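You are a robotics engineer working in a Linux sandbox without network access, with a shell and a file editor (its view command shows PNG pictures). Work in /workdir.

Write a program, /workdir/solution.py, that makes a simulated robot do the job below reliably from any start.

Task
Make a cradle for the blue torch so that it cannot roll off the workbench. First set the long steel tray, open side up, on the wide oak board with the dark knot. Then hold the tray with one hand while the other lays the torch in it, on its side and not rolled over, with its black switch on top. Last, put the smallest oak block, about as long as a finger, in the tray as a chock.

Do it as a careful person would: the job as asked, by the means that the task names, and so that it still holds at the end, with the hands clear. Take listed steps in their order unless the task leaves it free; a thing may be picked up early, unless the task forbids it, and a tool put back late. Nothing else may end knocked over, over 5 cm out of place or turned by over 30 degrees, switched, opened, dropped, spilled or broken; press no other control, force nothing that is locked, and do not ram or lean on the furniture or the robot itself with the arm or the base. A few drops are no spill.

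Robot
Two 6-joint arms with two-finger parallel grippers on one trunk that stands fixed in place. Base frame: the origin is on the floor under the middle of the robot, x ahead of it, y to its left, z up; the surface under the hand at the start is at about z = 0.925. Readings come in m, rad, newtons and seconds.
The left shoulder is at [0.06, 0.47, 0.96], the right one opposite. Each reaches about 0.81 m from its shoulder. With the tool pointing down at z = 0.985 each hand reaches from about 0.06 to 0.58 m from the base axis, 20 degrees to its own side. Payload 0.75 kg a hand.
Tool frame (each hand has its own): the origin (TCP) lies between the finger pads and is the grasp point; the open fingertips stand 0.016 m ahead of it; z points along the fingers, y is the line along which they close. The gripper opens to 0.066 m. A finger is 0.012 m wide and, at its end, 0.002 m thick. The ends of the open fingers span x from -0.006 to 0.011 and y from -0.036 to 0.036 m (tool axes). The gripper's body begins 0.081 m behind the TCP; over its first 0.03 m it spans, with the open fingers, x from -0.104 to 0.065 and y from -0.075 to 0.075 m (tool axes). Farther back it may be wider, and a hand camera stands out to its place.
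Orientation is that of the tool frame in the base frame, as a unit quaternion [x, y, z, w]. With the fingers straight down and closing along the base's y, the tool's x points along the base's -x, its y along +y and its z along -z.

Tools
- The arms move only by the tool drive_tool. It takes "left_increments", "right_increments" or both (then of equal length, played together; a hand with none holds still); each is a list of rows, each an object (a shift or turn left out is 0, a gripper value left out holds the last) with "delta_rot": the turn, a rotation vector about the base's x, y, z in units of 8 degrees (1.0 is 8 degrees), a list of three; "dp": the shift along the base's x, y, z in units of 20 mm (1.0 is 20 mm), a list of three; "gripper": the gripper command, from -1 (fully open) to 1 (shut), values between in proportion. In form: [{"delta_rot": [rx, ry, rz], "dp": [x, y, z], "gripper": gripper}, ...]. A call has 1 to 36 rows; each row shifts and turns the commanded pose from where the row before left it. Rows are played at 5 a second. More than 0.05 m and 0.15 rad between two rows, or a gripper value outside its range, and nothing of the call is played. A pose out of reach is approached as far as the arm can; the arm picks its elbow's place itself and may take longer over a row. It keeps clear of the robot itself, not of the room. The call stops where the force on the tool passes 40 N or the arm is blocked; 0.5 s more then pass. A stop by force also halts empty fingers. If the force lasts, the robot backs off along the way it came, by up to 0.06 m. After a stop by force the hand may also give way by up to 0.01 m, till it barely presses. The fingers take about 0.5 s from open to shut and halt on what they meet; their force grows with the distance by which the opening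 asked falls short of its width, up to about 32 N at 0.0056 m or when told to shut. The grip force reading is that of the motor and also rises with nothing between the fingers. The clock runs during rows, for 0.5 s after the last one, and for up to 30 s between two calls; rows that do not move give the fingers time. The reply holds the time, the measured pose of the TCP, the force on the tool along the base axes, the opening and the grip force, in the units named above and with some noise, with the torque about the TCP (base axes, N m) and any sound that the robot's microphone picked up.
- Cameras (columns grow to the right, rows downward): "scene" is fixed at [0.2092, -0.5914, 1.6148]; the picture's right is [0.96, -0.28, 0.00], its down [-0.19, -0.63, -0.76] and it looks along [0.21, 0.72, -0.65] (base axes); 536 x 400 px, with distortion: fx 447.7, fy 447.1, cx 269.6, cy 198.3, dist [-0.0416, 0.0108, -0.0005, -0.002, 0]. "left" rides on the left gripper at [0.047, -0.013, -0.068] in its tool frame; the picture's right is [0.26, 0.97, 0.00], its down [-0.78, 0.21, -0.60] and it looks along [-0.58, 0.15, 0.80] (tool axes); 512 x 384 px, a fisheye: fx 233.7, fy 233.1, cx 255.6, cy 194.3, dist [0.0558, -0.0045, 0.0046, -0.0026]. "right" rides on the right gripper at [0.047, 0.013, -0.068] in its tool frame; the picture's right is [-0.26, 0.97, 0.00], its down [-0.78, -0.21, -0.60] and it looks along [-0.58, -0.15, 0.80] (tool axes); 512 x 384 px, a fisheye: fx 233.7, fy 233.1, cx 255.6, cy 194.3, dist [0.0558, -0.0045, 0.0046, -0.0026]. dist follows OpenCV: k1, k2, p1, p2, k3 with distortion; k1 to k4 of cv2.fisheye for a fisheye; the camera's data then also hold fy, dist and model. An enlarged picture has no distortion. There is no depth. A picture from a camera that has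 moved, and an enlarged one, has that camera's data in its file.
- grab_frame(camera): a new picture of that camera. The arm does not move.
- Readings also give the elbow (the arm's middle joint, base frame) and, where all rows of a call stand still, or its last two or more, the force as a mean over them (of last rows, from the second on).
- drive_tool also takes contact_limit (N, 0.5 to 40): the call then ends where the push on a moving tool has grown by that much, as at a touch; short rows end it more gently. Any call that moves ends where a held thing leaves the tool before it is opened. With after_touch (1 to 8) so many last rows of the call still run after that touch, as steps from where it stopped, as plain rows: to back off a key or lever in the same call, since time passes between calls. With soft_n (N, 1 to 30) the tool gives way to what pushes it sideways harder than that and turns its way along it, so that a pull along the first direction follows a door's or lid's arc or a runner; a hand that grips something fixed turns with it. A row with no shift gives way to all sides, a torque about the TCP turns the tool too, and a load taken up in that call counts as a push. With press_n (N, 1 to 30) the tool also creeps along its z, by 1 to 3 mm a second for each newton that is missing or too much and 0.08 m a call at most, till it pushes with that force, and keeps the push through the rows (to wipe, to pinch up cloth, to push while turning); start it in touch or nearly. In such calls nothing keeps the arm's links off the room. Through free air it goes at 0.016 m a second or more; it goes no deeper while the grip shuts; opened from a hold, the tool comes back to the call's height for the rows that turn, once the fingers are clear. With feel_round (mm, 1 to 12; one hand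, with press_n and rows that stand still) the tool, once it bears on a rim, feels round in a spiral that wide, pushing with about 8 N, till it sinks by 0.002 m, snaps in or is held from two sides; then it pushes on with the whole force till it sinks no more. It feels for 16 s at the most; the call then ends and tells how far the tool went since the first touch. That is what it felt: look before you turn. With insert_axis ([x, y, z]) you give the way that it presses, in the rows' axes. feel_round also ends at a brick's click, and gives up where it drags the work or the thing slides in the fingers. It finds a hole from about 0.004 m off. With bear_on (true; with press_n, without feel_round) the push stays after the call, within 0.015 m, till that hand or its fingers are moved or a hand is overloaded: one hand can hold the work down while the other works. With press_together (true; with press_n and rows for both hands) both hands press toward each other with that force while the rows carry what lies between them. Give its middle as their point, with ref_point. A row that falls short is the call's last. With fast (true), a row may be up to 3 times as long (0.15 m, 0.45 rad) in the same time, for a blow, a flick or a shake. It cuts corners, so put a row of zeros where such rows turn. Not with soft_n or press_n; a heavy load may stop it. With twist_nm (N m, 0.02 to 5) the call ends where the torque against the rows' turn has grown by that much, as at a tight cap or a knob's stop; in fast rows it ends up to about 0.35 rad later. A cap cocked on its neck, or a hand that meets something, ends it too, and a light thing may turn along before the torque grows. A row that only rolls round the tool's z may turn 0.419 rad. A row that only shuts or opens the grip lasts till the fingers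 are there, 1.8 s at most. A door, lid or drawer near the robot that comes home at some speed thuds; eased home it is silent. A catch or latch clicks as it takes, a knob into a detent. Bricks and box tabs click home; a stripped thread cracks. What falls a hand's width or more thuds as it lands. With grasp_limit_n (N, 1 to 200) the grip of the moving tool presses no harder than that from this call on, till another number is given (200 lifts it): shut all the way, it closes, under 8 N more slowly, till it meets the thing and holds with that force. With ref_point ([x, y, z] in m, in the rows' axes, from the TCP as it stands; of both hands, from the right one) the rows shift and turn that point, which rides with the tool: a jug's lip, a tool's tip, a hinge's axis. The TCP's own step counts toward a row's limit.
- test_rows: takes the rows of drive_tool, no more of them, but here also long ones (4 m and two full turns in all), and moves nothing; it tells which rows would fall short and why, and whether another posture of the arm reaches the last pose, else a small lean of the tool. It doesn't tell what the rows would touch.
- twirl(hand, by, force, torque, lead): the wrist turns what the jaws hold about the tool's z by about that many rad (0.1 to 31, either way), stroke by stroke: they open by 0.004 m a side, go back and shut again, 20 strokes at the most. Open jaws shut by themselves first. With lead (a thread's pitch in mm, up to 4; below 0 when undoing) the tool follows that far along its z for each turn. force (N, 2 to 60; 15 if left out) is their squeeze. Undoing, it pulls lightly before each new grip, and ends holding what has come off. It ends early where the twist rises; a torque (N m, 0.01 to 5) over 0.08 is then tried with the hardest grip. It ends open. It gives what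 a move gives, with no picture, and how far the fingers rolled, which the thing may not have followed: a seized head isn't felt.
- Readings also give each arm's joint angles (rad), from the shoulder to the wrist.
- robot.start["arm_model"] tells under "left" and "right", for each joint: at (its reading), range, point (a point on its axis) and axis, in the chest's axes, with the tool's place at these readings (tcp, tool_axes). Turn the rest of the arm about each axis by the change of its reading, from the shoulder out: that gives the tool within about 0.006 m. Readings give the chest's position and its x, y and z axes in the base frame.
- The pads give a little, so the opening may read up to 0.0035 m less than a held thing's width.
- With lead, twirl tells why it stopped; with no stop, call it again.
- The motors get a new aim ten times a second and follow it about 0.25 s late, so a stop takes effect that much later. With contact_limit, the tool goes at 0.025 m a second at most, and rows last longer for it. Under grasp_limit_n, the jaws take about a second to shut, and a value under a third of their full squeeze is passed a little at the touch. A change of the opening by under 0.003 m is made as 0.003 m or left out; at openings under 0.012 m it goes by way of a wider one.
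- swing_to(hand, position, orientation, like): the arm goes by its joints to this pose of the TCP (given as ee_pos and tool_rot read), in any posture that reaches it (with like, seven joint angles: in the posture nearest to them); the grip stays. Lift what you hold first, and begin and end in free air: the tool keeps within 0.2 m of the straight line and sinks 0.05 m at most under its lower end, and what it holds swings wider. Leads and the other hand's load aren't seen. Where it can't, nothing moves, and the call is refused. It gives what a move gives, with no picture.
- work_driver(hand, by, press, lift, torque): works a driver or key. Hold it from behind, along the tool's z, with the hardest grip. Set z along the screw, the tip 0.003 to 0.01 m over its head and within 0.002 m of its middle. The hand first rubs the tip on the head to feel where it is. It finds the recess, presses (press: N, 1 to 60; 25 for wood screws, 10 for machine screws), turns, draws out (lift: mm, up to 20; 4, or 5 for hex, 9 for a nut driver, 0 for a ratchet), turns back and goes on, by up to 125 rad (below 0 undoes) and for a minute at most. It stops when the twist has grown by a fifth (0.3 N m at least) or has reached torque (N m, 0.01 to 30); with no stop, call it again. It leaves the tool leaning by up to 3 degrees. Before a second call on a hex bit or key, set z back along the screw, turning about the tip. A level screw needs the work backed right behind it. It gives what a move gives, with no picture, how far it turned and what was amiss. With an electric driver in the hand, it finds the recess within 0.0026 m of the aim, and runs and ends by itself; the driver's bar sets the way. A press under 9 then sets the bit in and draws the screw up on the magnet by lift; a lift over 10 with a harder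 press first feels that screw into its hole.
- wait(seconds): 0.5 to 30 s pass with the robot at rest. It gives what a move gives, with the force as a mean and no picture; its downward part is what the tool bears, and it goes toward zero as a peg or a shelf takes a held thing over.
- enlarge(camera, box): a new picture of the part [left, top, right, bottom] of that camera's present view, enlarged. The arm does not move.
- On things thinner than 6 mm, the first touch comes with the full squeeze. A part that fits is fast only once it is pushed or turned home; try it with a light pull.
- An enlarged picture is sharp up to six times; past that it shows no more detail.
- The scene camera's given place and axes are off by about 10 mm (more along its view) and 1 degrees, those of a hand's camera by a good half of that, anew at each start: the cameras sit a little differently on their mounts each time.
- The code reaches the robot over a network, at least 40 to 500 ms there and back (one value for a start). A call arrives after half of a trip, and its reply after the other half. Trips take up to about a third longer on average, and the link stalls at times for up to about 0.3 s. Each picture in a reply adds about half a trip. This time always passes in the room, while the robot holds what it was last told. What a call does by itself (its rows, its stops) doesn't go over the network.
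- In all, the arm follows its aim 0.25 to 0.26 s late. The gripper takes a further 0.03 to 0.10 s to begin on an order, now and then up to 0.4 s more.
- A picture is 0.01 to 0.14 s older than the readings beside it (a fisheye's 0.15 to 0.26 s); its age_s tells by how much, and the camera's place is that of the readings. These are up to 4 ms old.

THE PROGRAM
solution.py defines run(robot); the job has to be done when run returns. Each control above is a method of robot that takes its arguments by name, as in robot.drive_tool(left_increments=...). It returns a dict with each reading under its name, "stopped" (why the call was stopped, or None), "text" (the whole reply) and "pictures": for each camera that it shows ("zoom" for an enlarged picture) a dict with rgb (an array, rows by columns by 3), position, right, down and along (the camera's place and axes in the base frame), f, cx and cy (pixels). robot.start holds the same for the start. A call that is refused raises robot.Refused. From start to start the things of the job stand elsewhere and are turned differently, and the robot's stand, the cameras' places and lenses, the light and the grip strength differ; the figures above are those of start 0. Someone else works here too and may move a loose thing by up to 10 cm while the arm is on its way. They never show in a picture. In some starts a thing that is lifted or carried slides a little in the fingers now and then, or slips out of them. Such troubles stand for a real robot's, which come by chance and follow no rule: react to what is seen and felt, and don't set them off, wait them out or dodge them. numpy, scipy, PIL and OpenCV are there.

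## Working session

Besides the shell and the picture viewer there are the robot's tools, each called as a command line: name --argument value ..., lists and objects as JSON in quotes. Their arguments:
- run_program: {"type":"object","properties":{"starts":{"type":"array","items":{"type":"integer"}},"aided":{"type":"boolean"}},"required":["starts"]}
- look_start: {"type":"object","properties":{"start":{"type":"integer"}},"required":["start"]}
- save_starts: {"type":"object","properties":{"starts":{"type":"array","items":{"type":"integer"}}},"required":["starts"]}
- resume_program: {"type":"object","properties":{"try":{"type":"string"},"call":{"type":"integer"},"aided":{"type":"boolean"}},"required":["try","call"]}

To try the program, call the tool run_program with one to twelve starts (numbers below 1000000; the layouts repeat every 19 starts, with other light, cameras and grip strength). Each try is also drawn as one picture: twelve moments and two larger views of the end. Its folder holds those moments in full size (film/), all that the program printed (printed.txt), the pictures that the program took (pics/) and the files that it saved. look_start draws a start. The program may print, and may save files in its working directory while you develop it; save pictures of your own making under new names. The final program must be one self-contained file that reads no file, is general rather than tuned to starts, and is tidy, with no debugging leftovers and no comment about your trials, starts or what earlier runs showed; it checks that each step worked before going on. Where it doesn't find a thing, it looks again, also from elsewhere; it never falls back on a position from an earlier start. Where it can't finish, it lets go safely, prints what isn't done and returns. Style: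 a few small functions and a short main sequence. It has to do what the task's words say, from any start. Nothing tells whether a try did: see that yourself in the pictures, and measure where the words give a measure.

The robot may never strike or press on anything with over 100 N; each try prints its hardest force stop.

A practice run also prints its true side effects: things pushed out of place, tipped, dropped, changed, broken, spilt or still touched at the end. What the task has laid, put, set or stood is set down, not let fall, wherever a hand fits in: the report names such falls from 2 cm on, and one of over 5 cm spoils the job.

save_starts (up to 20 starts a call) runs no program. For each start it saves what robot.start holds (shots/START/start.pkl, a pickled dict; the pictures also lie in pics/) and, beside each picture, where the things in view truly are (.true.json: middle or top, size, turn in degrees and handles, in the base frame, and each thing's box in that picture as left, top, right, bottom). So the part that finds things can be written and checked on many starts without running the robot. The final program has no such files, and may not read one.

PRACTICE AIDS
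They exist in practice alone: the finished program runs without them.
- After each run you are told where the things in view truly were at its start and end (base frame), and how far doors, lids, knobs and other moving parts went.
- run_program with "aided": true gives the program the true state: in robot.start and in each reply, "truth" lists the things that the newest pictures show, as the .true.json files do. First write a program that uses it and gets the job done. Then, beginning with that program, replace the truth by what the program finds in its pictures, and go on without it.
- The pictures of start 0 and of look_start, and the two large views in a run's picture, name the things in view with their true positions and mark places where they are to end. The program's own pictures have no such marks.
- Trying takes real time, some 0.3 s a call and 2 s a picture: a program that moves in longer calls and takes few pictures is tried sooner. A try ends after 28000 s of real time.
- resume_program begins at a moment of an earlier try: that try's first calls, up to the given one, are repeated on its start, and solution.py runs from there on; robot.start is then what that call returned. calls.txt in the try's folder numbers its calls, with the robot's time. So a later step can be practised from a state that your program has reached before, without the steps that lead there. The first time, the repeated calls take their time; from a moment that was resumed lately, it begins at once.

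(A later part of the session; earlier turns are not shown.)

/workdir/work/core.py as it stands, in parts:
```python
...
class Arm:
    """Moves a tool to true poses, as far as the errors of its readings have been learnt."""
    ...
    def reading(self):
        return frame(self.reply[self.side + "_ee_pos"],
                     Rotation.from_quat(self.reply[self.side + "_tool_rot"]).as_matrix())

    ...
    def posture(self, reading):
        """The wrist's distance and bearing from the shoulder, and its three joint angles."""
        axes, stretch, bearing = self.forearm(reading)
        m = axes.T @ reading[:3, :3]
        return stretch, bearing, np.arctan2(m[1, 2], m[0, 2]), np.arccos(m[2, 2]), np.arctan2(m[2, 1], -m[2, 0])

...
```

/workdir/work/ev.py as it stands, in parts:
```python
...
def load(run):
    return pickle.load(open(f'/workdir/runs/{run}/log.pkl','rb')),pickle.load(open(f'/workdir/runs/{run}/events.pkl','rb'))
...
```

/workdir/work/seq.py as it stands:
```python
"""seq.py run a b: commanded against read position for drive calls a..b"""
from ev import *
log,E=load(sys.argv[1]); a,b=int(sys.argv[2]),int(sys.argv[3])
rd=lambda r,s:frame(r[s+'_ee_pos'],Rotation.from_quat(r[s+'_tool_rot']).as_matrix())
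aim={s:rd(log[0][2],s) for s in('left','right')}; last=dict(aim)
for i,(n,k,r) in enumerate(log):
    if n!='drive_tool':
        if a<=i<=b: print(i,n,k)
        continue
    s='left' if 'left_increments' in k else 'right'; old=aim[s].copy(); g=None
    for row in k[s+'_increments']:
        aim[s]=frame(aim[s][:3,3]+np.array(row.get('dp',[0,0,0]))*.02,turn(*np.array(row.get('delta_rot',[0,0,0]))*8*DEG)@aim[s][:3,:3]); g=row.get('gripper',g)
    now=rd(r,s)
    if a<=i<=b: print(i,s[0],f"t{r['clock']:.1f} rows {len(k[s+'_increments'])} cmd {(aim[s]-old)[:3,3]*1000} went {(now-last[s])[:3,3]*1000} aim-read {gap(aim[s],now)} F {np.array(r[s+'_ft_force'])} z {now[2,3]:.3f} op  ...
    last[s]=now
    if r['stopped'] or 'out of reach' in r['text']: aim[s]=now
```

View /workdir/runs/016_start36/film.png

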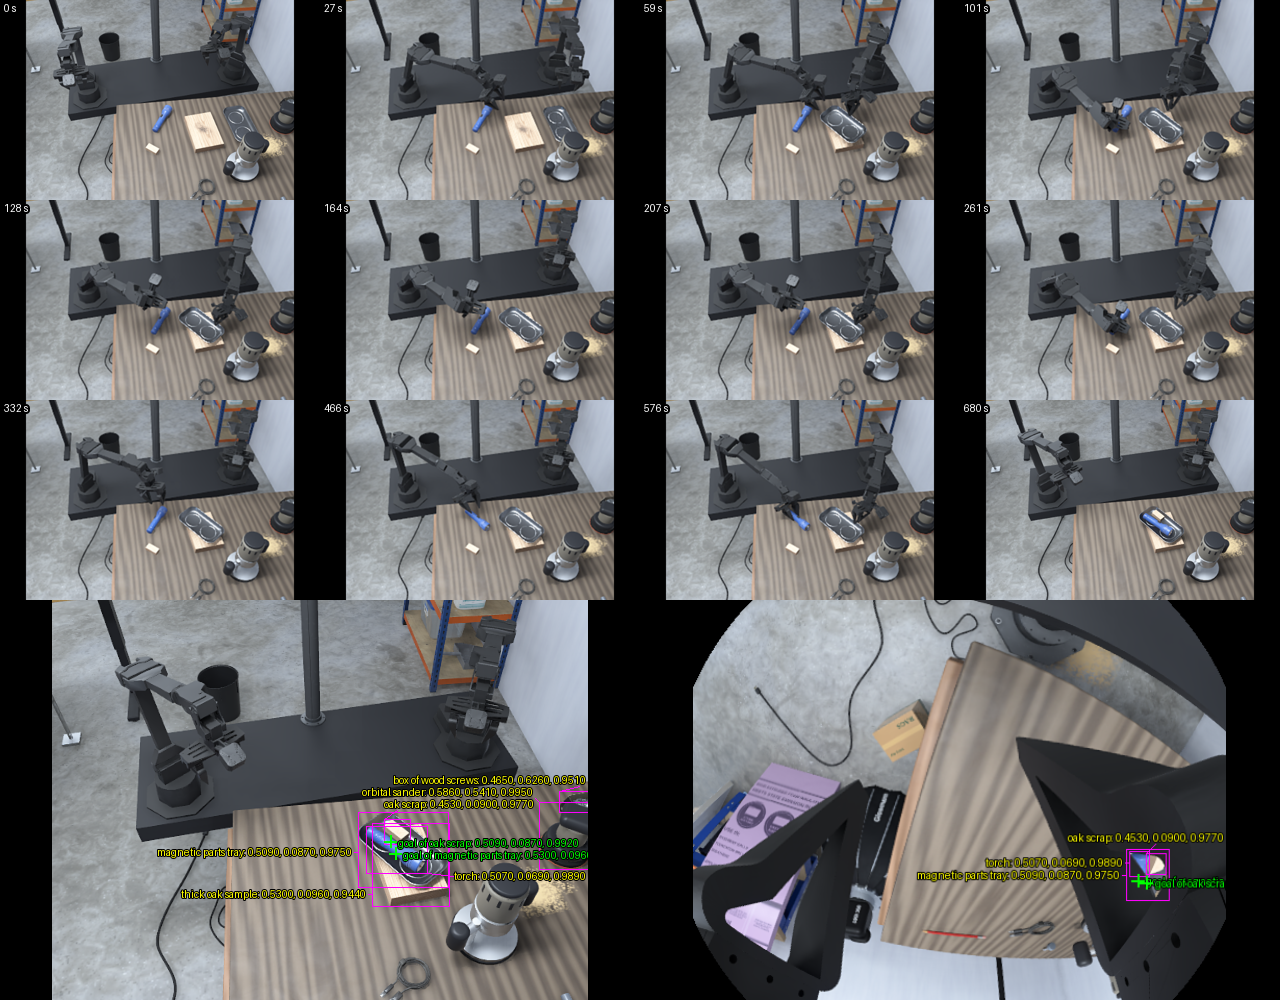

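```bash
cd /workdir/work; python3 seq.py 016_start36 56 64 | cut -c1-160; echo; python3 seq.py 016_start36 201 209 | cut -c1-160; echo; python3 seq.py 016_start36 293 313 | cut -c1-160; echo; python3 seq.py 016_start13 22 28 | cut -c1-160
```

```text
56 l t107.4 rows 8 cmd [  3.5  -5.6 -60.3] went [  6.9  -4.9 -81. ] aim-read [-1.7 -2.3 22.3]mm [-1.1 -1.6 -0.3]deg F [ 25.3 -12.9   7.7] z 1.026 op 0.0276   
57 l t108.9 rows 4 cmd [-3.1 -0.7 20.7] went [-2.3 -1.  17.2] aim-read [-2.4 -2.  25.7]mm [-1.3 -2.  -0. ]deg F [ 7.5 -3.5 -4.8] z 1.043 op 0.0276   
58 grab_frame {'camera': 'left'}
59 l t111.4 rows 5 cmd [ -1.4  -0.6 -37. ] went [ -2.6   1.  -32.8] aim-read [-1.2 -3.6 21.5]mm [-1.3 -1.7 -0.4]deg F [ 22.5 -12.4   5. ] z 1.010 op 0.0276   
60 l t113.2 rows 5 cmd [  1.4  -1.4 -15.2] went [-0.3 -2.7 -8.3] aim-read [ 0.5 -2.3 14.6]mm [-0.8 -1.  -0.3]deg F [13.7 -8.6  3.6] z 1.002 op 0.0276   
61 l t115.0 rows 5 cmd [  1.8   1.4 -13.8] went [ 0.5 -0.1 -5.6] aim-read [ 1.8 -0.8  6.4]mm [-0.1 -0.2 -0.2]deg F [ 9.3 -5.8  5.4] z 0.997 op 0.0276   
62 l t116.5 rows 4 cmd [ 1.4  1.5 -8.2] went [ 0.3  2.3 -1.9] aim-read [ 2.9 -1.6  0. ]mm [ 0.2  0.4 -0.2]deg F [-10.3   5.2  -1.8] z 0.995 op 0.0276   
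63 l t117.8 rows 3 cmd [ 1.1 -0.8 -6.4] went [ 0.3  0.1 -8.7] aim-read [ 3.7 -2.5  2.4]mm [-0.2  0.1 -0.2]deg F [-18.7  10.6  -4.3] z 0.986 op 0.0276   
64 l t120.9 rows 3 cmd [0. 0. 0.] went [0.7 0.  0.2] aim-read [ 3.  -2.5  2.2]mm [ 0.   0.2 -0.4]deg F [-0.2 -0.6  4.6] z 0.986 op 0.0029 g1.00  

201 l t399.6 rows 7 cmd [  0.3  -2.3 -53.6] went [  2.8  -2.8 -73.7] aim-read [ 0.7 -2.8  0.5]mm [-0.5 -0.4 -0.7]deg F [ 24.2 -13.4   7. ] z 1.026 op 0.0276   
202 l t401.1 rows 4 cmd [-2.2  0.5 20.1] went [-2.5 -1.2 19.5] aim-read [ 1.  -1.1  1.1]mm [-0.1 -0.3 -0.4]deg F [ 25.1 -13.5   8.1] z 1.046 op 0.0276   
203 grab_frame {'camera': 'left'}
204 l t403.6 rows 6 cmd [  0.1   0.9 -40.5] went [ -1.3   3.2 -40.6] aim-read [ 2.3 -3.4  1.2]mm [-0.2 -0.3 -0.6]deg F [ 22.5 -12.4   4.7] z 1.005 op 0.0276   
205 l t405.1 rows 4 cmd [  1.6  -2.2 -11. ] went [ 1.5 -0.6 -5.6] aim-read [ 2.4 -5.  -4.2]mm [ 0.1  0.1 -0.8]deg F [17.5 -9.3  4.1] z 1.000 op 0.0276   
206 l t406.8 rows 5 cmd [  0.2  -1.5 -12.4] went [-0.2 -1.1 -5.7] aim-read [  2.8  -5.4 -10.9]mm [ 0.5  0.9 -0.8]deg F [11.7 -6.   5.1] z 0.994 op 0.0276   
207 l t408.1 rows 3 cmd [ 0.4 -0.4 -6.7] went [-1.4 -0.6 -1. ] aim-read [  4.6  -5.1 -16.6]mm [ 0.8  1.4 -0.6]deg F [-11.    6.5  -3.8] z 0.993 op 0.0276   
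208 l t409.4 rows 3 cmd [ 0.   0.  12.6] went [-0.8 -0.1  9.1] aim-read [  5.4  -5.  -13.1]mm [ 0.7  0.9 -0.8]deg F [-16.1   8.2  -6.3] z 1.002 op 0.0276   
209 r t411.1 rows 5 cmd [-3.3 -1.5 59.4] went [-2.5 -3.3 42. ] aim-read [ 2.3  3.5 15.9]mm [ 4.1 -1.6  0.2]deg F [  1.5   0.  -13.7] z 0.984 op 0.0281   

293 l t569.3 rows 5 cmd [  0.1  -0.9 -39. ] went [ -0.7  -1.2 -36.4] aim-read [ 2.4 -3.  -0.1]mm [-0.1 -0.4 -0.8]deg F [ 22.9 -11.5   5.1] z 1.008 op 0.0276   
294 l t570.8 rows 4 cmd [  1.    0.5 -13.5] went [-0.3  1.  -8.8] aim-read [ 3.7 -3.6 -4.8]mm [ 0.  -0.3 -0.6]deg F [13.7 -7.9  1.9] z 0.999 op 0.0276   
295 l t572.2 rows 4 cmd [  1.4  -0.5 -11.7] went [ 1.2 -0.3 -6.7] aim-read [ 3.9 -3.7 -9.9]mm [ 0.3  0.4 -0.4]deg F [14.2 -8.   5.1] z 0.993 op 0.0276   
296 l t573.6 rows 3 cmd [ 0.2 -0.1 -5. ] went [ 0.7  0.5 -1.3] aim-read [  3.4  -4.3 -13.6]mm [ 0.6  0.9 -0.7]deg F [ 9.2 -4.7  2.7] z 0.991 op 0.0276   
297 l t574.7 rows 2 cmd [-0.5 -0.6 -3.7] went [-1.3 -0.3 -0.5] aim-read [  4.3  -4.7 -16.8]mm [ 1.   1.4 -0.7]deg F [ 6.8 -3.   4.4] z 0.991 op 0.0276   
298 l t576.0 rows 3 cmd [ 0.   0.  12.8] went [-2.1  0.3  8.2] aim-read [  6.4  -5.  -12.2]mm [ 0.7  0.7 -0.6]deg F [-12.1   6.4  -6.9] z 0.999 op 0.0276   
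299 l t579.0 rows 3 cmd [0. 0. 0.] went [ 0.8 -0.3  2.4] aim-read [  5.6  -4.7 -14.6]mm [ 0.9  0.8 -0.5]deg F [-12.7   7.8   0.1] z 1.001 op 0.0029 g1.00  
300 r t581.3 rows 8 cmd [ -3.2  -1.6 101.7] went [-1.7 -0.9 82.3] aim-read [ 1.1  1.5 17.4]mm [ 4.  -1.7  0.1]deg F [  1.5   0.  -12.6] z 1.024 op 0.0281   
301 r t584.2 rows 11 cmd [ 43.4 133.2   0. ] went [ 42.2 131.5  14. ] aim-read [2.3 3.2 3.4]mm [ 2.4 -0.1  0.2]deg F [-13.6 -21.7  -9.8] z 1.038 op 0.0278   
302 r t586.8 rows 7 cmd [ 64.3  42.6 -10. ] went [ 63.4  45.9 -11.7] aim-read [ 3.2 -0.1  5.1]mm [ 2.3 -0.3  0.2]deg F [ 0.5 -0.2 -0.8] z 1.027 op 0.0278  stopp
303 grab_frame {'camera': 'right'}
304 r t588.9 rows 4 cmd [  5.    2.4 -26.9] went [  4.3   4.1 -43.7] aim-read [ 0.7 -1.7 16.8]mm [ 1.2 -0.9 -0.3]deg F [22.3 32.   5.7] z 0.983 op 0.0278   
305 r t590.2 rows 3 cmd [ 0.8 -1.9 16.8] went [ 0.9 -1.4  4.9] aim-read [ 0.5 -2.2 28.7]mm [ 1.9 -1.6 -0.3]deg F [1.3 1.2 0.9] z 0.988 op 0.0278  stopped in row
306 r t591.5 rows 3 cmd [-0.1 -0.5 11.9] went [-1.4 -1.1 -1. ] aim-read [ 1.3  0.6 12.9]mm [ 1.1 -1.1  0.2]deg F [-14.4 -19.1  -9.4] z 0.987 op 0.0278   
307 r t592.9 rows 3 cmd [1.3 0.6 1.9] went [ 1.7  3.5 -4.1] aim-read [ 0.9 -2.3 19. ]mm [ 1.3 -1.2 -0.4]deg F [21.2 28.9  3.3] z 0.983 op 0.0276   
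308 r t594.3 rows 3 cmd [0. 0. 0.] went [ 0.7 -0.7  0.6] aim-read [ 0.2 -1.6 18.4]mm [ 1.1 -0.9  0.1]deg F [16.1 22.6  2.9] z 0.984 op 0.0418 g-0.26  
309 r t596.6 rows 7 cmd [-11.  -12.7  56.3] went [ -7.9 -10.6  47.9] aim-read [-2.9 -3.7 26.8]mm [ 1.9 -1.1  0.1]deg F [-1.4 -2.1 -9.5] z 1.031 op 0.0418   
310 r t598.2 rows 5 cmd [-2.9 -3.7 18.8] went [-1.4 -0.9 19.7] aim-read [-4.4 -6.5 25.9]mm [ 2.4 -1.2  0.1]deg F [-6.4 -9.2 -4.3] z 1.051 op 0.0418  stopped in 
311 l t599.9 rows 3 cmd [0. 0. 0.] went [ 0.5 -0.1 -0.1] aim-read [  5.1  -4.6 -14.5]mm [ 0.8  0.8 -0.5]deg F [ 1.6 -1.5  0.9] z 1.001 op 0.0278 g0.15  
312 l t602.4 rows 9 cmd [-5.4  4.3 76.8] went [-4.4  1.4 70. ] aim-read [ 4.  -1.6 -7.7]mm [ 0.5  0.  -0.3]deg F [-9.3  3.9 -9.5] z 1.071 op 0.0278   
313 l t604.1 rows 5 cmd [  4.   -1.6 -15.7] went [ 3.8 -0.4 -4.6] aim-read [  4.2  -2.9 -18.8]mm [ 1.   0.9 -0.8]deg F [ 8.5 -4.1  7.4] z 1.067 op 0.0278   

22 l t43.1 rows 3 cmd [-0.1  0.1 -7.9] went [ 0.3  0.5 -7.9] aim-read [ 0.8 -0.  -2.7]mm [-0.8  0.2 -0.7]deg F [ 1.8 -0.8  6.6] z 0.952 op 0.0281   
23 l t44.6 rows 3 cmd [0. 0. 0.] went [-0.1 -1.2  0.2] aim-read [ 0.9  1.2 -2.9]mm [-0.7  0.3 -0.2]deg F [-1.9  0.8  5.3] z 0.953 op 0.0026 g1.00  
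24 l t46.0 rows 7 cmd [-1.  -1.7 79.1] went [-3.7  1.8  1.7] aim-read [ 3.6 -2.3 74.5]mm [-1.7 -2.6  0.3]deg F [ 7.5 -0.4  3.2] z 0.954 op 0.0024  stopped in ro
25 l t48.6 rows 10 cmd [ 3.6 -2.3 66.1] went [ 4.  -3.2 44.4] aim-read [-0.4  0.9 21.7]mm [-0.7 -2.7  0.2]deg F [  1.2  -0.8 -12.3] z 0.999 op 0.0024   
26 l t50.1 rows 4 cmd [-0.6  0.5 21.8] went [-0.2  0.3 21.6] aim-read [-0.8  1.1 21.9]mm [-0.7 -2.7  0.2]deg F [  3.6  -0.3 -10.4] z 1.020 op 0.0024   
27 l t54.1 rows 17 cmd [ -75.6 -222.4  -15.3] went [ -76.4 -219.7    2.6] aim-read [ 0.1 -1.6  4. ]mm [-1.3  0.   0.3]deg F [-13.7  17.4 -10.1] z 1.023 op 0.002
28 grab_frame {'camera': 'right'}
```

```bash
cd /workdir/work; head -22 ../runs/016_start13/trace.txt | cut -c1-170; ls ../runs/016_start13/film; python3 - <<'E'
import pickle
log=pickle.load(open('/workdir/runs/016_start13/log.pkl','rb'))
for n in (23,24,25):
    r=log[n][2]; print(n,{k:r[k] for k in r if k.startswith('left') and 'elbow' not in k}, r['text'].split('\n')[-2:])
E
python3 seq.py 016_start36 53 260 | grep " l t" | cut -c1-140 | awk 'NR>12' | head -75
```

```text
[3] l find board (0.490,0.058,z0.925 y44 r0 p-0) m0.83 s0.94 st0.9 T(0.484,0.047,z0.925 y221 t0)
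[5] l find board (0.482,0.049,z0.925 y40 r0 p-0) m0.91 s0.95 st0.1 T(0.484,0.047,z0.925 y221 t0)
[5] l bearings [1.1 1.6 3.9] rise 2 mount [ 4.3 -2.6 -3.8]
[7] l find tray (0.516,0.254,z0.925 y-1 r0 p-0) m0.93 s0.94 st0.5 T(0.521,0.248,z0.925 y0 t0)
[10] r find board (0.487,0.039,z0.925 y41 r0 p-0) m0.85 s0.93 st1.0 T(0.484,0.047,z0.925 y221 t0)
[12] r find board (0.491,0.035,z0.925 y40 r0 p-0) m0.94 s0.94 st0.1 T(0.484,0.047,z0.925 y221 t0)
[12] r bearings [-3.5  1.5  0.6] rise 2 mount [ 4.2  5.6 -9.3]
[13] l find tray (0.516,0.253,z0.925 y-1 r0 p-0) m0.93 s0.95 st0.1 T(0.521,0.248,z0.925 y0 t0)
[14] r find board (0.491,0.035,z0.925 y40 r0 p-0) m0.93 s0.93 st0.3 T(0.484,0.047,z0.925 y221 t0)
[14] plan tray x0 hd-0 p15 r-20 (0.482,0.049,z0.963 y40 r0 p-0) off [0. 0.]
[17] l find tray (0.516,0.254,z0.925 y-1 r0 p-0) m0.58 s0.92 st0.2 T(0.521,0.248,z0.925 y0 t0)
[19] l find tray (0.514,0.254,z0.925 y-1 r0 p-0) m0.47 s0.93 st0.2 T(0.521,0.248,z0.925 y0 t0)
[22] l down [0.3 0.4 0. ]mm [-0.   0.1  0.3]deg aim -3 open 0.0281
[23] l clasp tray 0.0026 rel [ 0.3 60.2 24.2] x0 hd-0 p15 r-20
   STOP 24 stopped in row 4 (left hand): the force on the tool passed its limit at 40 N (the readings are from after the stop); the commanded pose is now the measured one
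[28] r air tray (0.496,0.035,z0.998 y40 r-4 p-3) guess (0.491,0.037,z0.996 y40 r1 p-1) m0.66 s0.78 st0.8 T(0.489,0.047,z0.988 y40 t3)
[28] still board True
[32] l down [ 2.2 -1.4  0.9]mm [-0.6 -0.5 -0.1]deg aim -6 open 0.0026
[35] r find tray (0.494,0.033,z0.963 y40 r0 p-0) m0.97 s0.97 st0.3 T(0.487,0.044,z0.963 y40 t0)
[35] still board True
[35] HOLD 1 of 1
[37] r find torch (0.384,-0.169,z0.925 y20 r0 p-0) m1.00 s1.00 st1.1 T(0.380,-0.159,z0.925 y20 t0)
00_0s.png
01_21s.png
02_41s.png
03_54s.png
04_76s.png
05_92s.png
06_110s.png
07_131s.png
08_160s.png
09_179s.png
10_211s.png
11_246s.png
23 {'left_ee_pos': [0.52, 0.3108, 0.9526], 'left_tool_rot': [-0.057, 0.971, -0.188, 0.133], 'left_ft_force': [-1.9, 0.8, 5.3], 'left_mean force': [-0.43, 0.58, 6.09], 'left_wrist_torque': [0.19, -0.13, 0.08], 'left_opening': 0.0026, 'left_finger_force': 33.1, 'left_joint angles': [0.216, 0.253, 0.0, 1.676, 0.377, 0.878, 0.141], "left joints allow a turn about the tool's z of": [3.142, -2.793]} ['chest position: [-0.0002, -0.0002, 0.96]', 'chest axes: [[1.0, 0.0, 0.0001], [0.0, 1.0, 0.0001], [-0.0001, -0.0001, 1.0]]']
24 {'left_ee_pos': [0.5163, 0.3126, 0.9543], 'left_tool_rot': [-0.055, 0.977, -0.174, 0.111], 'left_ft_force': [7.5, -0.4, 3.2], 'left_wrist_torque': [0.14, 0.48, -0.21], 'left_opening': 0.0024, 'left_finger_force': 32.4, 'left_joint angles': [0.22, 0.264, 0.0, 1.639, 0.339, 0.949, 0.175], "left joints allow a turn about the tool's z of": [3.142, -2.793]} ['stops so far: 1, the hardest at 40 N', 'stopped in row 4 (left hand): the force on the tool passed its limit at 40 N (the readings are from after the stop); the commanded pose is now the measured one']
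25 {'left_ee_pos': [0.5203, 0.3094, 0.9987], 'left_tool_rot': [-0.058, 0.975, -0.182, 0.11], 'left_ft_force': [1.2, -0.8, -12.3], 'left_wrist_torque': [0.0, -0.29, 0.11], 'left_opening': 0.0024, 'left_finger_force': 33.2, 'left_joint angles': [0.22, 0.239, 0.0, 1.524, 0.326, 1.079, 0.227], "left joints allow a turn about the tool's z of": [3.142, -2.793]} ['chest axes: [[1.0, 0.0, -0.0001], [0.0, 1.0, 0.0], [0.0001, 0.0, 1.0]]', 'stops so far: 1, the hardest at 40 N']
73 l t141.2 rows 4 cmd [-2.7  1.7 40. ] went [-2.7  1.8 45.3] aim-read [ 2.5 -1.8 -3.4]mm [ 0.4  0.5 -0.3]deg F [-23.4  12.3 -15.1] z 1.108 
74 l t144.7 rows 14 cmd [-211.5  146.9   33.6] went [-205.2  143.7   33.4] aim-read [-3.8  1.4 -3.3]mm [ 1.2 -1.3 -0.3]deg F [12.9 -7.   7.4
75 l t147.1 rows 3 cmd [0. 0. 0.] went [ 0.6 -0.5 -0.5] aim-read [-4.4  1.9 -2.8]mm [ 1.3 -1.  -0.3]deg F [ 4.7 -3.   7.6] z 1.141 op 0.0655
90 l t180.5 rows 15 cmd [ 214.1 -149.4  -31.6] went [ 207.7 -147.   -33.1] aim-read [ 2.  -0.5 -1.2]mm [ 0.4  0.6 -0. ]deg F [ 8.  -5.1  8.2
91 l t182.0 rows 3 cmd [0. 0. 0.] went [-0.1  0.3 -0.4] aim-read [ 2.1 -0.8 -0.8]mm [ 0.3  0.4 -0.1]deg F [-2.2  0.4  0.7] z 1.107 op 0.0276
93 l t185.0 rows 8 cmd [  0.9   1.8 -60.4] went [  2.9   2.1 -77.3] aim-read [ 0.1 -1.1 16. ]mm [-0.8 -0.9 -0.3]deg F [ 24.7 -13.9   7.9] z 
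94 l t186.3 rows 3 cmd [-1.6 -0.3 16.8] went [-0.8 -0.9 12.5] aim-read [-0.7 -0.5 20.3]mm [-1.  -1.6 -0.4]deg F [ 0.3 -1.1 -7.8] z 1.042 op 
96 l t188.8 rows 5 cmd [ -0.4   0.2 -36.9] went [ -1.5   1.4 -32. ] aim-read [ 0.4 -1.6 15.4]mm [-0.9 -1.4 -0.4]deg F [ 22.2 -12.3   4.2] z 
97 l t189.9 rows 2 cmd [ 1.3 -1.  -4.9] went [ 1.  -0.3 -2.2] aim-read [ 0.7 -2.4 12.7]mm [-0.6 -1.  -0.3]deg F [ 20.8 -11.2   4.9] z 1.008 
98 l t191.4 rows 4 cmd [  0.4  -0.7 -13.7] went [  0.2   0.4 -10. ] aim-read [ 0.9 -3.4  9. ]mm [-0.3 -0.5 -0.5]deg F [ 5.1 -2.3 -2. ] z 0.9
99 l t193.0 rows 4 cmd [  0.2  -1.  -10.7] went [ 0.  -0.2 -2.3] aim-read [ 1.1 -4.3  0.6]mm [-0.1  0.2 -0.6]deg F [ 5.8 -2.9  3.4] z 0.996 
100 l t194.5 rows 4 cmd [ 0.2 -0.8 -8.4] went [-0.4 -0.6 -1.9] aim-read [ 1.8 -4.5 -5.9]mm [ 0.3  0.8 -0.5]deg F [-1.1  0.6  3. ] z 0.994 op
101 l t195.8 rows 3 cmd [ 0.7 -0.2 -6.5] went [-0.5  0.2 -8.2] aim-read [ 3.  -4.9 -4.2]mm [ 0.3  0.8 -0.7]deg F [-15.1   8.7  -4.1] z 0.986
102 l t198.8 rows 3 cmd [0. 0. 0.] went [-0.4 -0.8 -0.1] aim-read [ 3.4 -4.1 -4.1]mm [ 0.3  0.5 -0.5]deg F [-6.8  3.5  1.7] z 0.986 op 0.002
109 l t216.1 rows 3 cmd [0. 0. 0.] went [ 0.1 -0.1 -0.1] aim-read [ 3.3 -4.  -4. ]mm [ 0.3  0.5 -0.5]deg F [ 4.  -2.8  2.9] z 0.986 op 0.019
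110 l t218.8 rows 10 cmd [-3.7  3.7 81.9] went [-3.   2.1 79.2] aim-read [ 2.5 -2.4 -1.3]mm [-0.   0.1 -0.4]deg F [-8.2  5.  -6.8] z 1.065 o
111 l t220.3 rows 4 cmd [-2.7  2.4 40. ] went [-3.5  2.2 48.6] aim-read [ 3.3 -2.2 -9.9]mm [ 0.6  0.9 -0.2]deg F [-22.1  11.6 -14.8] z 1.113
112 l t221.6 rows 3 cmd [  3.3  -2.2 -17.9] went [  3.2  -1.4 -12.5] aim-read [  3.4  -3.  -15.3]mm [ 1.   1.3 -0.7]deg F [ 2.4 -1.6  7.3] z
113 l t225.3 rows 15 cmd [-212.6  147.6   51.5] went [-205.8  145.4   44.5] aim-read [-3.4 -0.9 -8.4]mm [ 1.3 -1.5 -0.5]deg F [13.  -6.9  7.
114 l t226.6 rows 3 cmd [ -3.3  -0.8 -16.2] went [ -5.5  -0.3 -14.8] aim-read [-1.2 -1.4 -9.8]mm [ 1.2 -1.6 -0.1]deg F [12.3 -6.1  9.4] z 1.
115 l t229.0 rows 3 cmd [0. 0. 0.] went [ 0.3 -0.2 -0.3] aim-read [-1.5 -1.2 -9.5]mm [ 1.4 -1.6 -0.1]deg F [ 5.  -3.6  7.4] z 1.130 op 0.065
130 l t261.2 rows 15 cmd [ 216.6 -146.4  -15.3] went [ 211.6 -146.   -14.9] aim-read [ 3.5 -1.6 -9.9]mm [ 0.7  1.  -0.1]deg F [-20.9  10.1 -
131 l t262.6 rows 3 cmd [  3.5  -1.6 -17.9] went [  3.8  -0.3 -12.3] aim-read [  3.2  -2.9 -15.5]mm [ 1.1  1.4 -0.4]deg F [ 2.1 -2.1  7.5] z
132 l t264.1 rows 3 cmd [0. 0. 0.] went [ 0.   0.4 -4.4] aim-read [  3.2  -3.3 -11.1]mm [ 0.7  1.  -0.4]deg F [-23.6  12.6 -13.5] z 1.099 op
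134 l t266.9 rows 7 cmd [ -2.4   0.4 -52. ] went [  1.1   0.  -73.4] aim-read [-0.3 -3.  10.2]mm [-0.7 -0.8 -0.6]deg F [ 24.6 -13.5   6.1] z
135 l t268.4 rows 4 cmd [-3.1  0.4 21.3] went [-2.6  0.9 18.6] aim-read [-0.9 -3.5 12.9]mm [-0.9 -1.  -0.7]deg F [ 1.5  0.2 -8.6] z 1.044 op
137 l t271.0 rows 5 cmd [ -0.5  -1.  -38.2] went [ -0.9  -0.9 -34.6] aim-read [-0.4 -3.6  9.3]mm [-0.7 -1.  -0.6]deg F [ 23.2 -12.7   5.8] z
138 l t272.5 rows 4 cmd [  0.7   0.1 -14.5] went [ -0.1   0.1 -11.5] aim-read [ 0.4 -3.7  6.3]mm [-0.3 -0.7 -0.5]deg F [ 19.7 -11.9   4. ] z
139 l t274.0 rows 4 cmd [  0.9   0.  -10. ] went [-0.2  1.  -6.3] aim-read [ 1.5 -4.6  2.6]mm [-0.2 -0.1 -0.4]deg F [-0.7  1.4 -4.9] z 0.991
140 l t275.3 rows 3 cmd [ 1.1 -0.9 -3.8] went [-1.2 -1.1  0.4] aim-read [ 3.8 -4.5 -1.6]mm [ 0.   0.2 -0.3]deg F [-10.5   5.8  -6.1] z 0.992
141 l t276.6 rows 3 cmd [ 2.3  0.2 -4.2] went [ 0.7 -0.3  1.1] aim-read [ 5.4 -4.  -6.8]mm [ 0.5  0.5 -0.2]deg F [-12.2   6.   -3.9] z 0.993
142 l t277.9 rows 3 cmd [ 1.6  0.5 -5.2] went [ 1.1  0.7 -0.4] aim-read [  5.9  -4.2 -11.7]mm [ 0.7  1.  -0.5]deg F [-11.4   6.2  -1.9] z 0.
143 l t279.2 rows 3 cmd [ 0.5 -0.2 -4.9] went [ 1.3 -0.4 -4.8] aim-read [  5.1  -4.1 -11.7]mm [ 0.6  1.  -0.6]deg F [-9.2  5.6  0.2] z 0.988
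144 l t280.3 rows 2 cmd [0.  0.  7.7] went [ 0.7 -0.2  6.4] aim-read [  4.4  -3.9 -10.4]mm [ 0.6  0.8 -0.5]deg F [-19.1   9.9  -5. ] z 0.994
145 l t283.3 rows 3 cmd [0. 0. 0.] went [0.4 0.2 0. ] aim-read [  4.   -4.1 -10.4]mm [ 0.6  0.9 -0.4]deg F [-8.9  5.2  0.7] z 0.994 op 0.002
153 l t302.5 rows 3 cmd [0. 0. 0.] went [-0.1 -0.2  0.1] aim-read [  4.1  -3.9 -10.5]mm [ 0.6  0.9 -0.6]deg F [ 0.2 -0.5  0.9] z 0.994 op 0.
154 l t305.2 rows 10 cmd [-4.5  3.6 79.9] went [-2.2  2.6 75.2] aim-read [ 1.8 -2.9 -5.8]mm [ 0.2  0.5 -0.5]deg F [-12.1   6.2  -9.3] z 1.06
155 l t306.6 rows 4 cmd [-2.   2.8 40. ] went [-3.9  2.8 51. ] aim-read [  3.7  -2.8 -16.8]mm [ 1.1  1.6 -0.5]deg F [-22.2  11.5 -15.1] z 1.
156 l t308.4 rows 4 cmd [  3.7  -2.8 -24.7] went [  4.1  -1.7 -20.8] aim-read [  3.3  -3.9 -20.7]mm [ 1.   1.9 -0.8]deg F [ 3.1 -1.4  7.1] z
157 l t312.1 rows 15 cmd [-215.1  145.9   58.3] went [-209.9  141.6   53. ] aim-read [ -1.9   0.4 -15.5]mm [ 2.2 -1.3 -0.4]deg F [12.6 -6.2 
158 l t313.6 rows 4 cmd [ -1.7   0.4 -23.2] went [ -3.1   2.5 -22.2] aim-read [ -0.5  -1.7 -16.5]mm [ 1.8 -1.6 -0.1]deg F [12.3 -6.4  9.9] z
159 l t315.9 rows 3 cmd [0. 0. 0.] went [ 0.2 -0.3 -0.5] aim-read [ -0.7  -1.4 -16. ]mm [ 1.9 -1.6 -0.1]deg F [ 4.9 -3.3  6.8] z 1.130 op 0.
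197 l t393.4 rows 14 cmd [ 213.  -146.1   -8.3] went [ 207.8 -145.9   -7.2] aim-read [  4.5  -1.6 -17.1]mm [ 1.2  1.2 -0.1]deg F [-22.8  12.
198 l t394.9 rows 4 cmd [  4.5  -1.5 -25. ] went [  5.2  -0.2 -20.8] aim-read [  3.8  -2.9 -21.3]mm [ 1.2  1.7 -0.5]deg F [-5.2  1.7  1.2] z
199 l t396.8 rows 3 cmd [0. 0. 0.] went [ 0.6  0.3 -1.7] aim-read [  3.2  -3.2 -19.6]mm [ 1.   1.6 -0.4]deg F [-13.2   7.6  -6.2] z 1.100 op
201 l t399.6 rows 7 cmd [  0.3  -2.3 -53.6] went [  2.8  -2.8 -73.7] aim-read [ 0.7 -2.8  0.5]mm [-0.5 -0.4 -0.7]deg F [ 24.2 -13.4   7. ] z
202 l t401.1 rows 4 cmd [-2.2  0.5 20.1] went [-2.5 -1.2 19.5] aim-read [ 1.  -1.1  1.1]mm [-0.1 -0.3 -0.4]deg F [ 25.1 -13.5   8.1] z 1.046
204 l t403.6 rows 6 cmd [  0.1   0.9 -40.5] went [ -1.3   3.2 -40.6] aim-read [ 2.3 -3.4  1.2]mm [-0.2 -0.3 -0.6]deg F [ 22.5 -12.4   4.7] z
205 l t405.1 rows 4 cmd [  1.6  -2.2 -11. ] went [ 1.5 -0.6 -5.6] aim-read [ 2.4 -5.  -4.2]mm [ 0.1  0.1 -0.8]deg F [17.5 -9.3  4.1] z 1.000
206 l t406.8 rows 5 cmd [  0.2  -1.5 -12.4] went [-0.2 -1.1 -5.7] aim-read [  2.8  -5.4 -10.9]mm [ 0.5  0.9 -0.8]deg F [11.7 -6.   5.1] z 0.
207 l t408.1 rows 3 cmd [ 0.4 -0.4 -6.7] went [-1.4 -0.6 -1. ] aim-read [  4.6  -5.1 -16.6]mm [ 0.8  1.4 -0.6]deg F [-11.    6.5  -3.8] z 0.
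208 l t409.4 rows 3 cmd [ 0.   0.  12.6] went [-0.8 -0.1  9.1] aim-read [  5.4  -5.  -13.1]mm [ 0.7  0.9 -0.8]deg F [-16.1   8.2  -6.3] z 1.
220 l t432.9 rows 3 cmd [0. 0. 0.] went [ 0.9 -1.1  1.2] aim-read [  4.5  -3.9 -14.3]mm [ 0.8  1.1 -0.7]deg F [ 1.  -0.7  1.2] z 1.003 op 0.
221 l t435.6 rows 9 cmd [-4.9  3.7 74.3] went [-2.5  3.1 68.2] aim-read [ 2.1 -3.3 -8.2]mm [ 0.   0.3 -0.5]deg F [-1.6  0.5 -2.2] z 1.072 op
222 l t437.3 rows 5 cmd [  2.1  -3.3 -16.2] went [  2.2  -2.  -11. ] aim-read [  2.1  -4.7 -13.3]mm [ 0.5  1.1 -0.9]deg F [10.5 -6.   7.3] z
223 l t438.8 rows 4 cmd [-2.3  4.6 56.2] went [-4.7  3.2 61.1] aim-read [  4.5  -3.3 -18.3]mm [ 0.7  1.4 -0.3]deg F [-22.5  12.4 -15.1] z 1.
224 l t440.3 rows 4 cmd [  4.4  -3.2 -26.2] went [  4.2  -3.1 -21.7] aim-read [  4.7  -3.4 -22.8]mm [ 1.   1.7 -0.4]deg F [ 3.3 -2.5  8.1] z
225 l t444.0 rows 15 cmd [-215.3  150.5   59.7] went [-209.1  147.1   54.2] aim-read [ -1.6  -0.  -17.3]mm [ 1.9 -1.1 -0.6]deg F [13.7 -6.4 
226 l t445.6 rows 4 cmd [ -1.4   0.  -25.1] went [ -3.4   2.  -24.2] aim-read [  0.4  -2.  -18.2]mm [ 1.8 -1.8 -0.1]deg F [12.4 -6.2  9.3] z
227 l t447.9 rows 3 cmd [0. 0. 0.] went [ 0.2 -0.1 -0.4] aim-read [  0.2  -1.9 -17.8]mm [ 2.  -1.6 -0.1]deg F [ 5.2 -4.8  6. ] z 1.130 op 0.
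242 l t477.4 rows 14 cmd [ 213.9 -147.2   -6.4] went [ 208.2 -146.8   -5.1] aim-read [  5.9  -2.3 -19.1]mm [ 1.1  1.3 -0.2]deg F [-24.5  12.
243 l t479.0 rows 4 cmd [  5.8  -2.3 -27. ] went [  5.9  -1.5 -22.9] aim-read [  5.9  -3.1 -23.3]mm [ 1.2  1.5 -0.4]deg F [0.3 0.  4.6] z 1.
244 l t480.5 rows 3 cmd [0. 0. 0.] went [ 0.8 -0.1 -3.5] aim-read [  5.1  -3.  -19.8]mm [ 0.9  1.3 -0.5]deg F [-20.2  10.9  -9.8] z 1.098 op
246 l t483.4 rows 7 cmd [ -0.6  -0.1 -51.2] went [  2.2  -0.6 -71.7] aim-read [ 2.2 -2.5  0.7]mm [-0.4 -0.6 -0.7]deg F [ 24.5 -13.6   6.6] z
247 l t484.9 rows 4 cmd [-2.5  0.6 20.4] went [-1.9  0.3 17. ] aim-read [ 1.6 -2.2  4.1]mm [-0.5 -0.8 -0.4]deg F [ 9.3 -6.  -1.7] z 1.043 op
249 l t487.4 rows 5 cmd [ -0.7  -0.3 -37.9] went [ -1.3   1.4 -33.8] aim-read [ 2.2 -3.9  0. ]mm [-0.2 -0.3 -0.7]deg F [ 22.7 -11.4   4.9] z
250 l t489.1 rows 5 cmd [  0.8  -1.5 -15.1] went [-0.3 -1.1 -8.2] aim-read [ 3.3 -4.4 -6.9]mm [ 0.4  0.3 -0.6]deg F [ 9.3 -4.8  1.2] z 1.001
251 l t490.8 rows 5 cmd [  1.2  -0.4 -13.9] went [ 0.3  0.5 -3.9] aim-read [  4.2  -5.3 -16.9]mm [ 0.9  1.3 -0.5]deg F [-2.1  1.3 -0.5] z 0.
252 l t492.1 rows 3 cmd [ 0.   0.  12.9] went [-1.2  0.2  7. ] aim-read [  5.4  -5.5 -11. ]mm [ 0.6  0.8 -0.7]deg F [-10.6   8.   -7. ] z 1.
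```

```bash
cd /workdir/work; cat > fstat.py <<'E'
import sys,glob,pickle,numpy as np
from core import *
for run_ in sorted(glob.glob('/workdir/runs/01[5-9]_*')):
    log=pickle.load(open(run_+'/log.pkl','rb'))
    class R: start=log[0][2]
    out=run_.split('/')[-1].ljust(12)
    for side in ('left','right'):
        a=Arm(R,side); rows=[]; prev=a.reading
        for n,k,r in log[1:]:
            if n=='drive_tool' and side+'_increments' in k:
                a.reply=r; F=np.array(r[side+'_ft_force']); dz=a.reading[2,3]-prev[2,3]; prev=a.reading
                rows.append((a.posture(a.reading)[0],np.linalg.norm(F),F[2],dz,a.reading[2,3]))
        rows=np.array(rows); k=rows[:,1].argmax(); free=rows[(rows[:,3]<-0.005)&(rows[:,4]>1.02)]
        out+=f" | {side[0]} maxstretch {rows[:,0].max():.3f} maxF {rows[k,1]:.0f}@{rows[k,0]:.3f} F<.55 {rows[rows[:,0]<.55,1].max():.0f} Fz free {np.median(free[:,2]):.1f}/{free[:,2].max():.1f}"
    print(out)
E
python3 fstat.py
```

```text
015_start1   | l maxstretch 0.595 maxF 30@0.594 F<.55 25 Fz free 6.5/11.0 | r maxstretch 0.596 maxF 39@0.589 F<.55 27 Fz free -8.6/7.4
015_start11  | l maxstretch 0.595 maxF 39@0.590 F<.55 25 Fz free 1.9/9.0 | r maxstretch 0.591 maxF 34@0.588 F<.55 28 Fz free -1.6/7.3
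015_start17  | l maxstretch 0.596 maxF 31@0.596 F<.55 26 Fz free 6.2/7.2 | r maxstretch 0.596 maxF 38@0.584 F<.55 29 Fz free -8.8/9.4
015_start2   | l maxstretch 0.586 maxF 32@0.560 F<.55 26 Fz free 0.3/9.8 | r maxstretch 0.592 maxF 34@0.592 F<.55 25 Fz free 4.5/8.5
015_start4   | l maxstretch 0.568 maxF 25@0.568 F<.55 23 Fz free 6.2/7.6 | r maxstretch 0.589 maxF 36@0.586 F<.55 25 Fz free -3.9/6.7
015_start6   | l maxstretch 0.594 maxF 30@0.590 F<.55 26 Fz free 5.3/10.0 | r maxstretch 0.596 maxF 37@0.572 F<.55 29 Fz free -2.3/7.6
016_start10  | l maxstretch 0.591 maxF 33@0.591 F<.55 27 Fz free 7.4/11.5 | r maxstretch 0.590 maxF 32@0.586 F<.55 22 Fz free -2.6/5.0
016_start13  | l maxstretch 0.595 maxF 33@0.594 F<.55 27 Fz free 6.5/7.1 | r maxstretch 0.588 maxF 33@0.588 F<.55 26 Fz free 5.7/11.2
016_start14  | l maxstretch 0.570 maxF 28@0.567 F<.55 26 Fz free 6.5/8.0 | r maxstretch 0.598 maxF 32@0.596 F<.55 22 Fz free -7.7/11.0
016_start15  | l maxstretch 0.597 maxF 36@0.591 F<.55 24 Fz free -6.8/7.3 | r maxstretch 0.590 maxF 33@0.590 F<.55 25 Fz free -7.7/9.0
016_start25  | l maxstretch 0.592 maxF 30@0.590 F<.55 28 Fz free 6.3/7.4 | r maxstretch 0.593 maxF 39@0.589 F<.55 28 Fz free 4.4/12.0
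016_start29  | l maxstretch 0.591 maxF 35@0.582 F<.55 25 Fz free 7.8/7.9 | r maxstretch 0.590 maxF 36@0.589 F<.55 21 Fz free -3.0/6.9
016_start3   | l maxstretch 0.585 maxF 28@0.585 F<.55 24 Fz free 6.3/10.0 | r maxstretch 0.581 maxF 29@0.570 F<.55 23 Fz free 4.7/7.7
016_start31  | l maxstretch 0.596 maxF 37@0.592 F<.55 22 Fz free -1.8/8.6 | r maxstretch 0.578 maxF 35@0.340 F<.55 35 Fz free -4.7/10.0
016_start36  | l maxstretch 0.592 maxF 32@0.592 F<.55 27 Fz free 7.3/10.1 | r maxstretch 0.595 maxF 39@0.585 F<.55 27 Fz free -6.0/10.7
016_start5   | l maxstretch 0.579 maxF 30@0.578 F<.55 27 Fz free -8.3/11.0 | r maxstretch 0.594 maxF 30@0.589 F<.55 25 Fz free 4.9/10.6
016_start7   | l maxstretch 0.596 maxF 33@0.577 F<.55 27 Fz free 7.2/8.1 | r maxstretch 0.578 maxF 29@0.558 F<.55 22 Fz free 5.9/9.5
016_start8   | l maxstretch 0.597 maxF 35@0.585 F<.55 27 Fz free 7.2/12.7 | r maxstretch 0.582 maxF 28@0.581 F<.55 26 Fz free 3.7/8.2
```

```bash
cd /workdir; sed -n '/HOLD 1 of 1/,$p' runs/016_start31/trace.txt | grep -v "still board\|l find\|l down\|r find tray\|HOLD\|Trying" | cut -c1-140 | head -75; grep -B6 -A3 "TROUBLE" runs/016_start7/trace.txt | cut -c1-140;  grep -B7 -A3 "TROUBLE clasp" runs/016_start5/trace.txt | cut -c1-140
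```

```text
[35] r find torch (0.336,-0.204,z0.925 y26 r0 p-0) m1.00 s1.00 st0.3 T(0.346,-0.213,z0.925 y25 t0)
[35] roll -4
[35] plan torch c0.8 x-8 x-5 hd0 p35 r12 hold x50 hd-0 p30 r-20
[38] r find torch (0.337,-0.204,z0.925 y26 r0 p-0) m0.59 s0.99 st0.1 T(0.346,-0.213,z0.925 y25 t0)
[41] r find torch NO T(0.365,-0.304,z0.910 y11 t108)
[55] r find torch (0.356,-0.293,z0.925 y8 r0 p-0) m0.94 s1.00 st0.4 T(0.365,-0.304,z0.910 y11 t108)
[55] roll None
[57] r find torch (0.357,-0.285,z0.925 y8 r0 p-0) m0.97 s0.97 st0.6 T(0.365,-0.304,z0.910 y11 t108)
[57] roll 108
[57] plan torch c113.8 x-12 x-12 hd-3 p19 r0 hold x50 hd-0 p30 r-20
[57] plan regrip x-20 hd-0 p0 r30 -> x-20 hd-0 p0 r-30
[60] r find torch (0.356,-0.291,z0.925 y8 r0 p-0) m0.84 s1.00 st0.4 T(0.365,-0.304,z0.910 y11 t108)
[62] r find torch (0.357,-0.291,z0.925 y8 r0 p-0) m0.89 s0.96 st0.3 T(0.365,-0.304,z0.910 y11 t108)
[69] r down [-0.3  0.1  1.7]mm [ 0.7 -0.1 -0.8]deg aim -4 open 0.0454
[70] r clasp torch 0.0291 rel [-20.8  -4.2  28.7] x-21 hd-0 p0 r30
[70] handy (0.420,-0.266,z0.925 y45 r0 p-0)
[73] r air torch (0.419,-0.264,z0.980 y46 r2 p3) guess (0.415,-0.268,z0.981 y45 r1 p1) m0.54 s0.71 st0.6 T(0.424,-0.280,z0.967 y48 t49)
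[82] r down [ 1.3 -1.   2.9]mm [-0.1 -0.5 -0.2]deg aim -4 open 0.0291
[86] r find torch (0.414,-0.268,z0.925 y47 r0 p-0) m1.00 s1.00 st0.4 T(0.422,-0.280,z0.915 y48 t36)
[86] roll 36
[86] plan torch c8.1 x-8 x-11 hd-2 p46 r0 hold x50 hd-0 p30 r-20
[86] plan regrip x8 hd-0 p0 r18 -> x8 hd-0 p0 r-18
[89] r find torch (0.412,-0.267,z0.925 y47 r0 p-0) m0.90 s1.00 st0.2 T(0.422,-0.280,z0.915 y48 t36)
[91] r find torch (0.412,-0.266,z0.925 y47 r0 p-0) m0.78 s0.95 st0.4 T(0.422,-0.280,z0.915 y48 t36)
[94] r down [ 0.6  0.  -0. ]mm [-0.2  0.  -0.1]deg aim -4 open 0.0451
[95] r clasp torch 0.0280 rel [ 8.6 -2.4 26.1] x9 hd-0 p0 r18
[95] handy (0.412,-0.266,z0.925 y45 r0 p-0)
[98] r air torch (0.415,-0.267,z0.972 y45 r-2 p3) guess (0.410,-0.270,z0.971 y45 r-1 p1) m0.50 s0.93 st0.4 T(0.418,-0.281,z0.969 y45 t2)
[106] r down [ 0.8 -0.5  2.3]mm [ 0.2 -0.7 -0. ]deg aim -4 open 0.0280
[110] r find torch (0.409,-0.270,z0.925 y46 r0 p-0) m1.00 s1.00 st0.5 T(0.417,-0.281,z0.925 y46 t0)
[110] roll -1
[110] plan torch c0.1 x-8 x-6 hd0 p45 r12 hold x50 hd-0 p30 r-20
[113] r find torch (0.411,-0.267,z0.925 y47 r0 p-0) m0.52 s0.99 st0.2 T(0.417,-0.281,z0.925 y46 t0)
[115] r find torch (0.410,-0.268,z0.925 y46 r0 p-0) m0.62 s0.96 st0.5 T(0.417,-0.281,z0.925 y46 t0)
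[119] r down [ 0.4  0.4 -1.7]mm [0.  0.1 0. ]deg aim -6 open 0.0501
[120] r clasp torch 0.0283 rel [-5.9 -1.4 23.8] x-6 hd-0 p45 r11
[129] l clasp tray 0.0028 rel [50.3 60.6 23.3] x50 hd0 p30 r-19
   STOP 131 stopped in row 6 (right hand): the held thing left the tool; the commanded pose is now the measured one
[132] TROUBLE carry the torch slipped out of the fingers
[146] r find torch NO T(0.427,-0.305,z0.908 y15 t108)
[148] r find torch NO T(0.427,-0.305,z0.908 y15 t108)
[150] r find torch NO T(0.427,-0.305,z0.908 y15 t108)
[155] r find torch (0.422,-0.295,z0.925 y19 r0 p-0) m1.00 s1.00 st0.5 T(0.427,-0.305,z0.908 y15 t108)
[155] roll None
[157] r find torch (0.422,-0.291,z0.925 y19 r0 p-0) m1.00 s1.00 st0.6 T(0.427,-0.305,z0.908 y15 t108)
[157] roll None
[159] r find torch (0.424,-0.301,z0.925 y19 r0 p-0) m0.98 s0.98 st0.8 T(0.427,-0.305,z0.908 y15 t108)
[159] roll None
[159] plan torch c438.3 x-12 x-23 hd1 p51 r12 hold x30 hd-0 p30 r-20
[159] plan regrip x-20 hd-0 p0 r30 -> x-20 hd-0 p0 r-30
[162] r find torch (0.421,-0.296,z0.925 y19 r0 p-0) m0.87 s1.00 st0.5 T(0.427,-0.305,z0.908 y15 t108)
[164] r find torch (0.421,-0.296,z0.925 y19 r0 p-0) m0.89 s0.94 st0.2 T(0.427,-0.305,z0.908 y15 t108)
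[171] r down [-0.5  0.2  2. ]mm [ 0.3 -0.2 -0.6]deg aim -5 open 0.0459
[172] r clasp torch 0.0291 rel [-21.3  -4.   29.6] x-21 hd-1 p-0 r30
[172] handy (0.421,-0.296,z0.925 y56 r0 p-0)
[175] r air torch (0.423,-0.289,z0.979 y57 r2 p2) guess (0.420,-0.294,z0.980 y56 r1 p1) m0.66 s0.85 st0.5 T(0.426,-0.306,z0.962 y57 t167)
[183] r down [ 0.9 -0.6  2.5]mm [ 0.1 -0.9 -0.1]deg aim -4 open 0.0291
[187] r find torch (0.415,-0.299,z0.925 y58 r0 p-0) m0.84 s1.00 st0.3 T(0.422,-0.311,z0.909 y58 t174)
[187] roll None
[189] r find torch (0.417,-0.294,z0.925 y58 r0 p-0) m1.00 s1.00 st0.2 T(0.422,-0.311,z0.909 y58 t174)
[189] roll None
[191] r find torch (0.417,-0.302,z0.925 y58 r0 p-0) m0.87 s0.99 st0.4 T(0.422,-0.311,z0.909 y58 t174)
[191] roll None
[191] plan torch c384.5 x-8 x-17 hd-0 p51 r0 hold x30 hd-0 p30 r-20
[191] plan regrip x-20 hd-0 p0 r30 -> x-20 hd-0 p0 r-30
[194] r find torch (0.415,-0.298,z0.925 y58 r0 p-0) m0.85 s1.00 st0.1 T(0.422,-0.311,z0.909 y58 t174)
[196] r find torch (0.415,-0.297,z0.925 y58 r0 p-0) m0.90 s0.96 st0.2 T(0.422,-0.311,z0.909 y58 t174)
[203] r down [-0.4  0.3  1.9]mm [ 0.2  0.1 -0.5]deg aim -5 open 0.0468
[204] r clasp torch 0.0291 rel [-20.5  -4.7  28.7] x-20 hd-0 p-0 r30
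[204] handy (0.415,-0.297,z0.925 y41 r0 p-0)
[207] r air torch (0.420,-0.292,z0.975 y42 r0 p3) guess (0.414,-0.295,z0.975 y42 r1 p1) m0.69 s0.86 st0.6 T(0.423,-0.309,z0.960 y46 t122)
[215] r down [ 1.1 -1.2  2.8]mm [-0.1 -0.3  0.2]deg aim -4 open 0.0288
[219] r find torch (0.409,-0.298,z0.925 y45 r0 p-0) m0.92 s0.99 st0.1 T(0.416,-0.312,z0.910 y48 t108)
[219] roll None
[221] r find torch (0.409,-0.294,z0.925 y45 r0 p-0) m0.96 s0.96 st0.2 T(0.416,-0.312,z0.910 y48 t108)
[83] roll -5
[83] HOLD 2 of 2
[85] r find block (0.525,-0.182,z0.925 y12 r0 p-0) m0.90 s0.90 st0.6 T(0.522,-0.174,z0.925 y-168 t0)
[85] plan block c0.4 x-10 hd-0 p35 r0
[88] r find block (0.527,-0.184,z0.925 y12 r0 p-0) m0.88 s0.95 st0.4 T(0.522,-0.174,z0.925 y-168 t0)
[90] r find block (0.527,-0.183,z0.925 y12 r0 p-0) m0.96 s0.96 st0.4 T(0.522,-0.174,z0.925 y-168 t0)
[97] TROUBLE sink the right hand met something on its way down
Trying again: the right hand met something on its way down.
[106] r find tray (0.490,0.027,z0.963 y40 r0 p-0) m0.84 s0.91 st0.3 T(0.484,0.032,z0.963 y40 t0)
[106] still board True
[128] roll -6
[128] HOLD 2 of 2
[131] r find block (0.557,-0.300,z0.925 y13 r0 p-0) m0.89 s0.89 st0.1 T(0.561,-0.298,z0.925 y12 t0)
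[131] plan block c0.3 x-8 hd-0 p30 r0
[135] r find block (0.558,-0.300,z0.925 y13 r0 p-0) m0.89 s0.99 st0.4 T(0.561,-0.298,z0.925 y12 t0)
[139] r find block (0.558,-0.300,z0.925 y13 r0 p-0) m0.99 s0.99 st0.4 T(0.561,-0.298,z0.925 y12 t0)
[143] r down [-2.2 -1.9 -0.1]mm [-0.4  0.8 -0. ]deg aim -3 open 0.0499
[144] TROUBLE clasp the right hand missed the block
Trying again: the right hand missed the block.
[155] r find tray (0.444,0.045,z0.963 y40 r0 p-0) m0.85 s0.91 st0.2 T(0.449,0.043,z0.963 y39 t0)
[155] still board True
```

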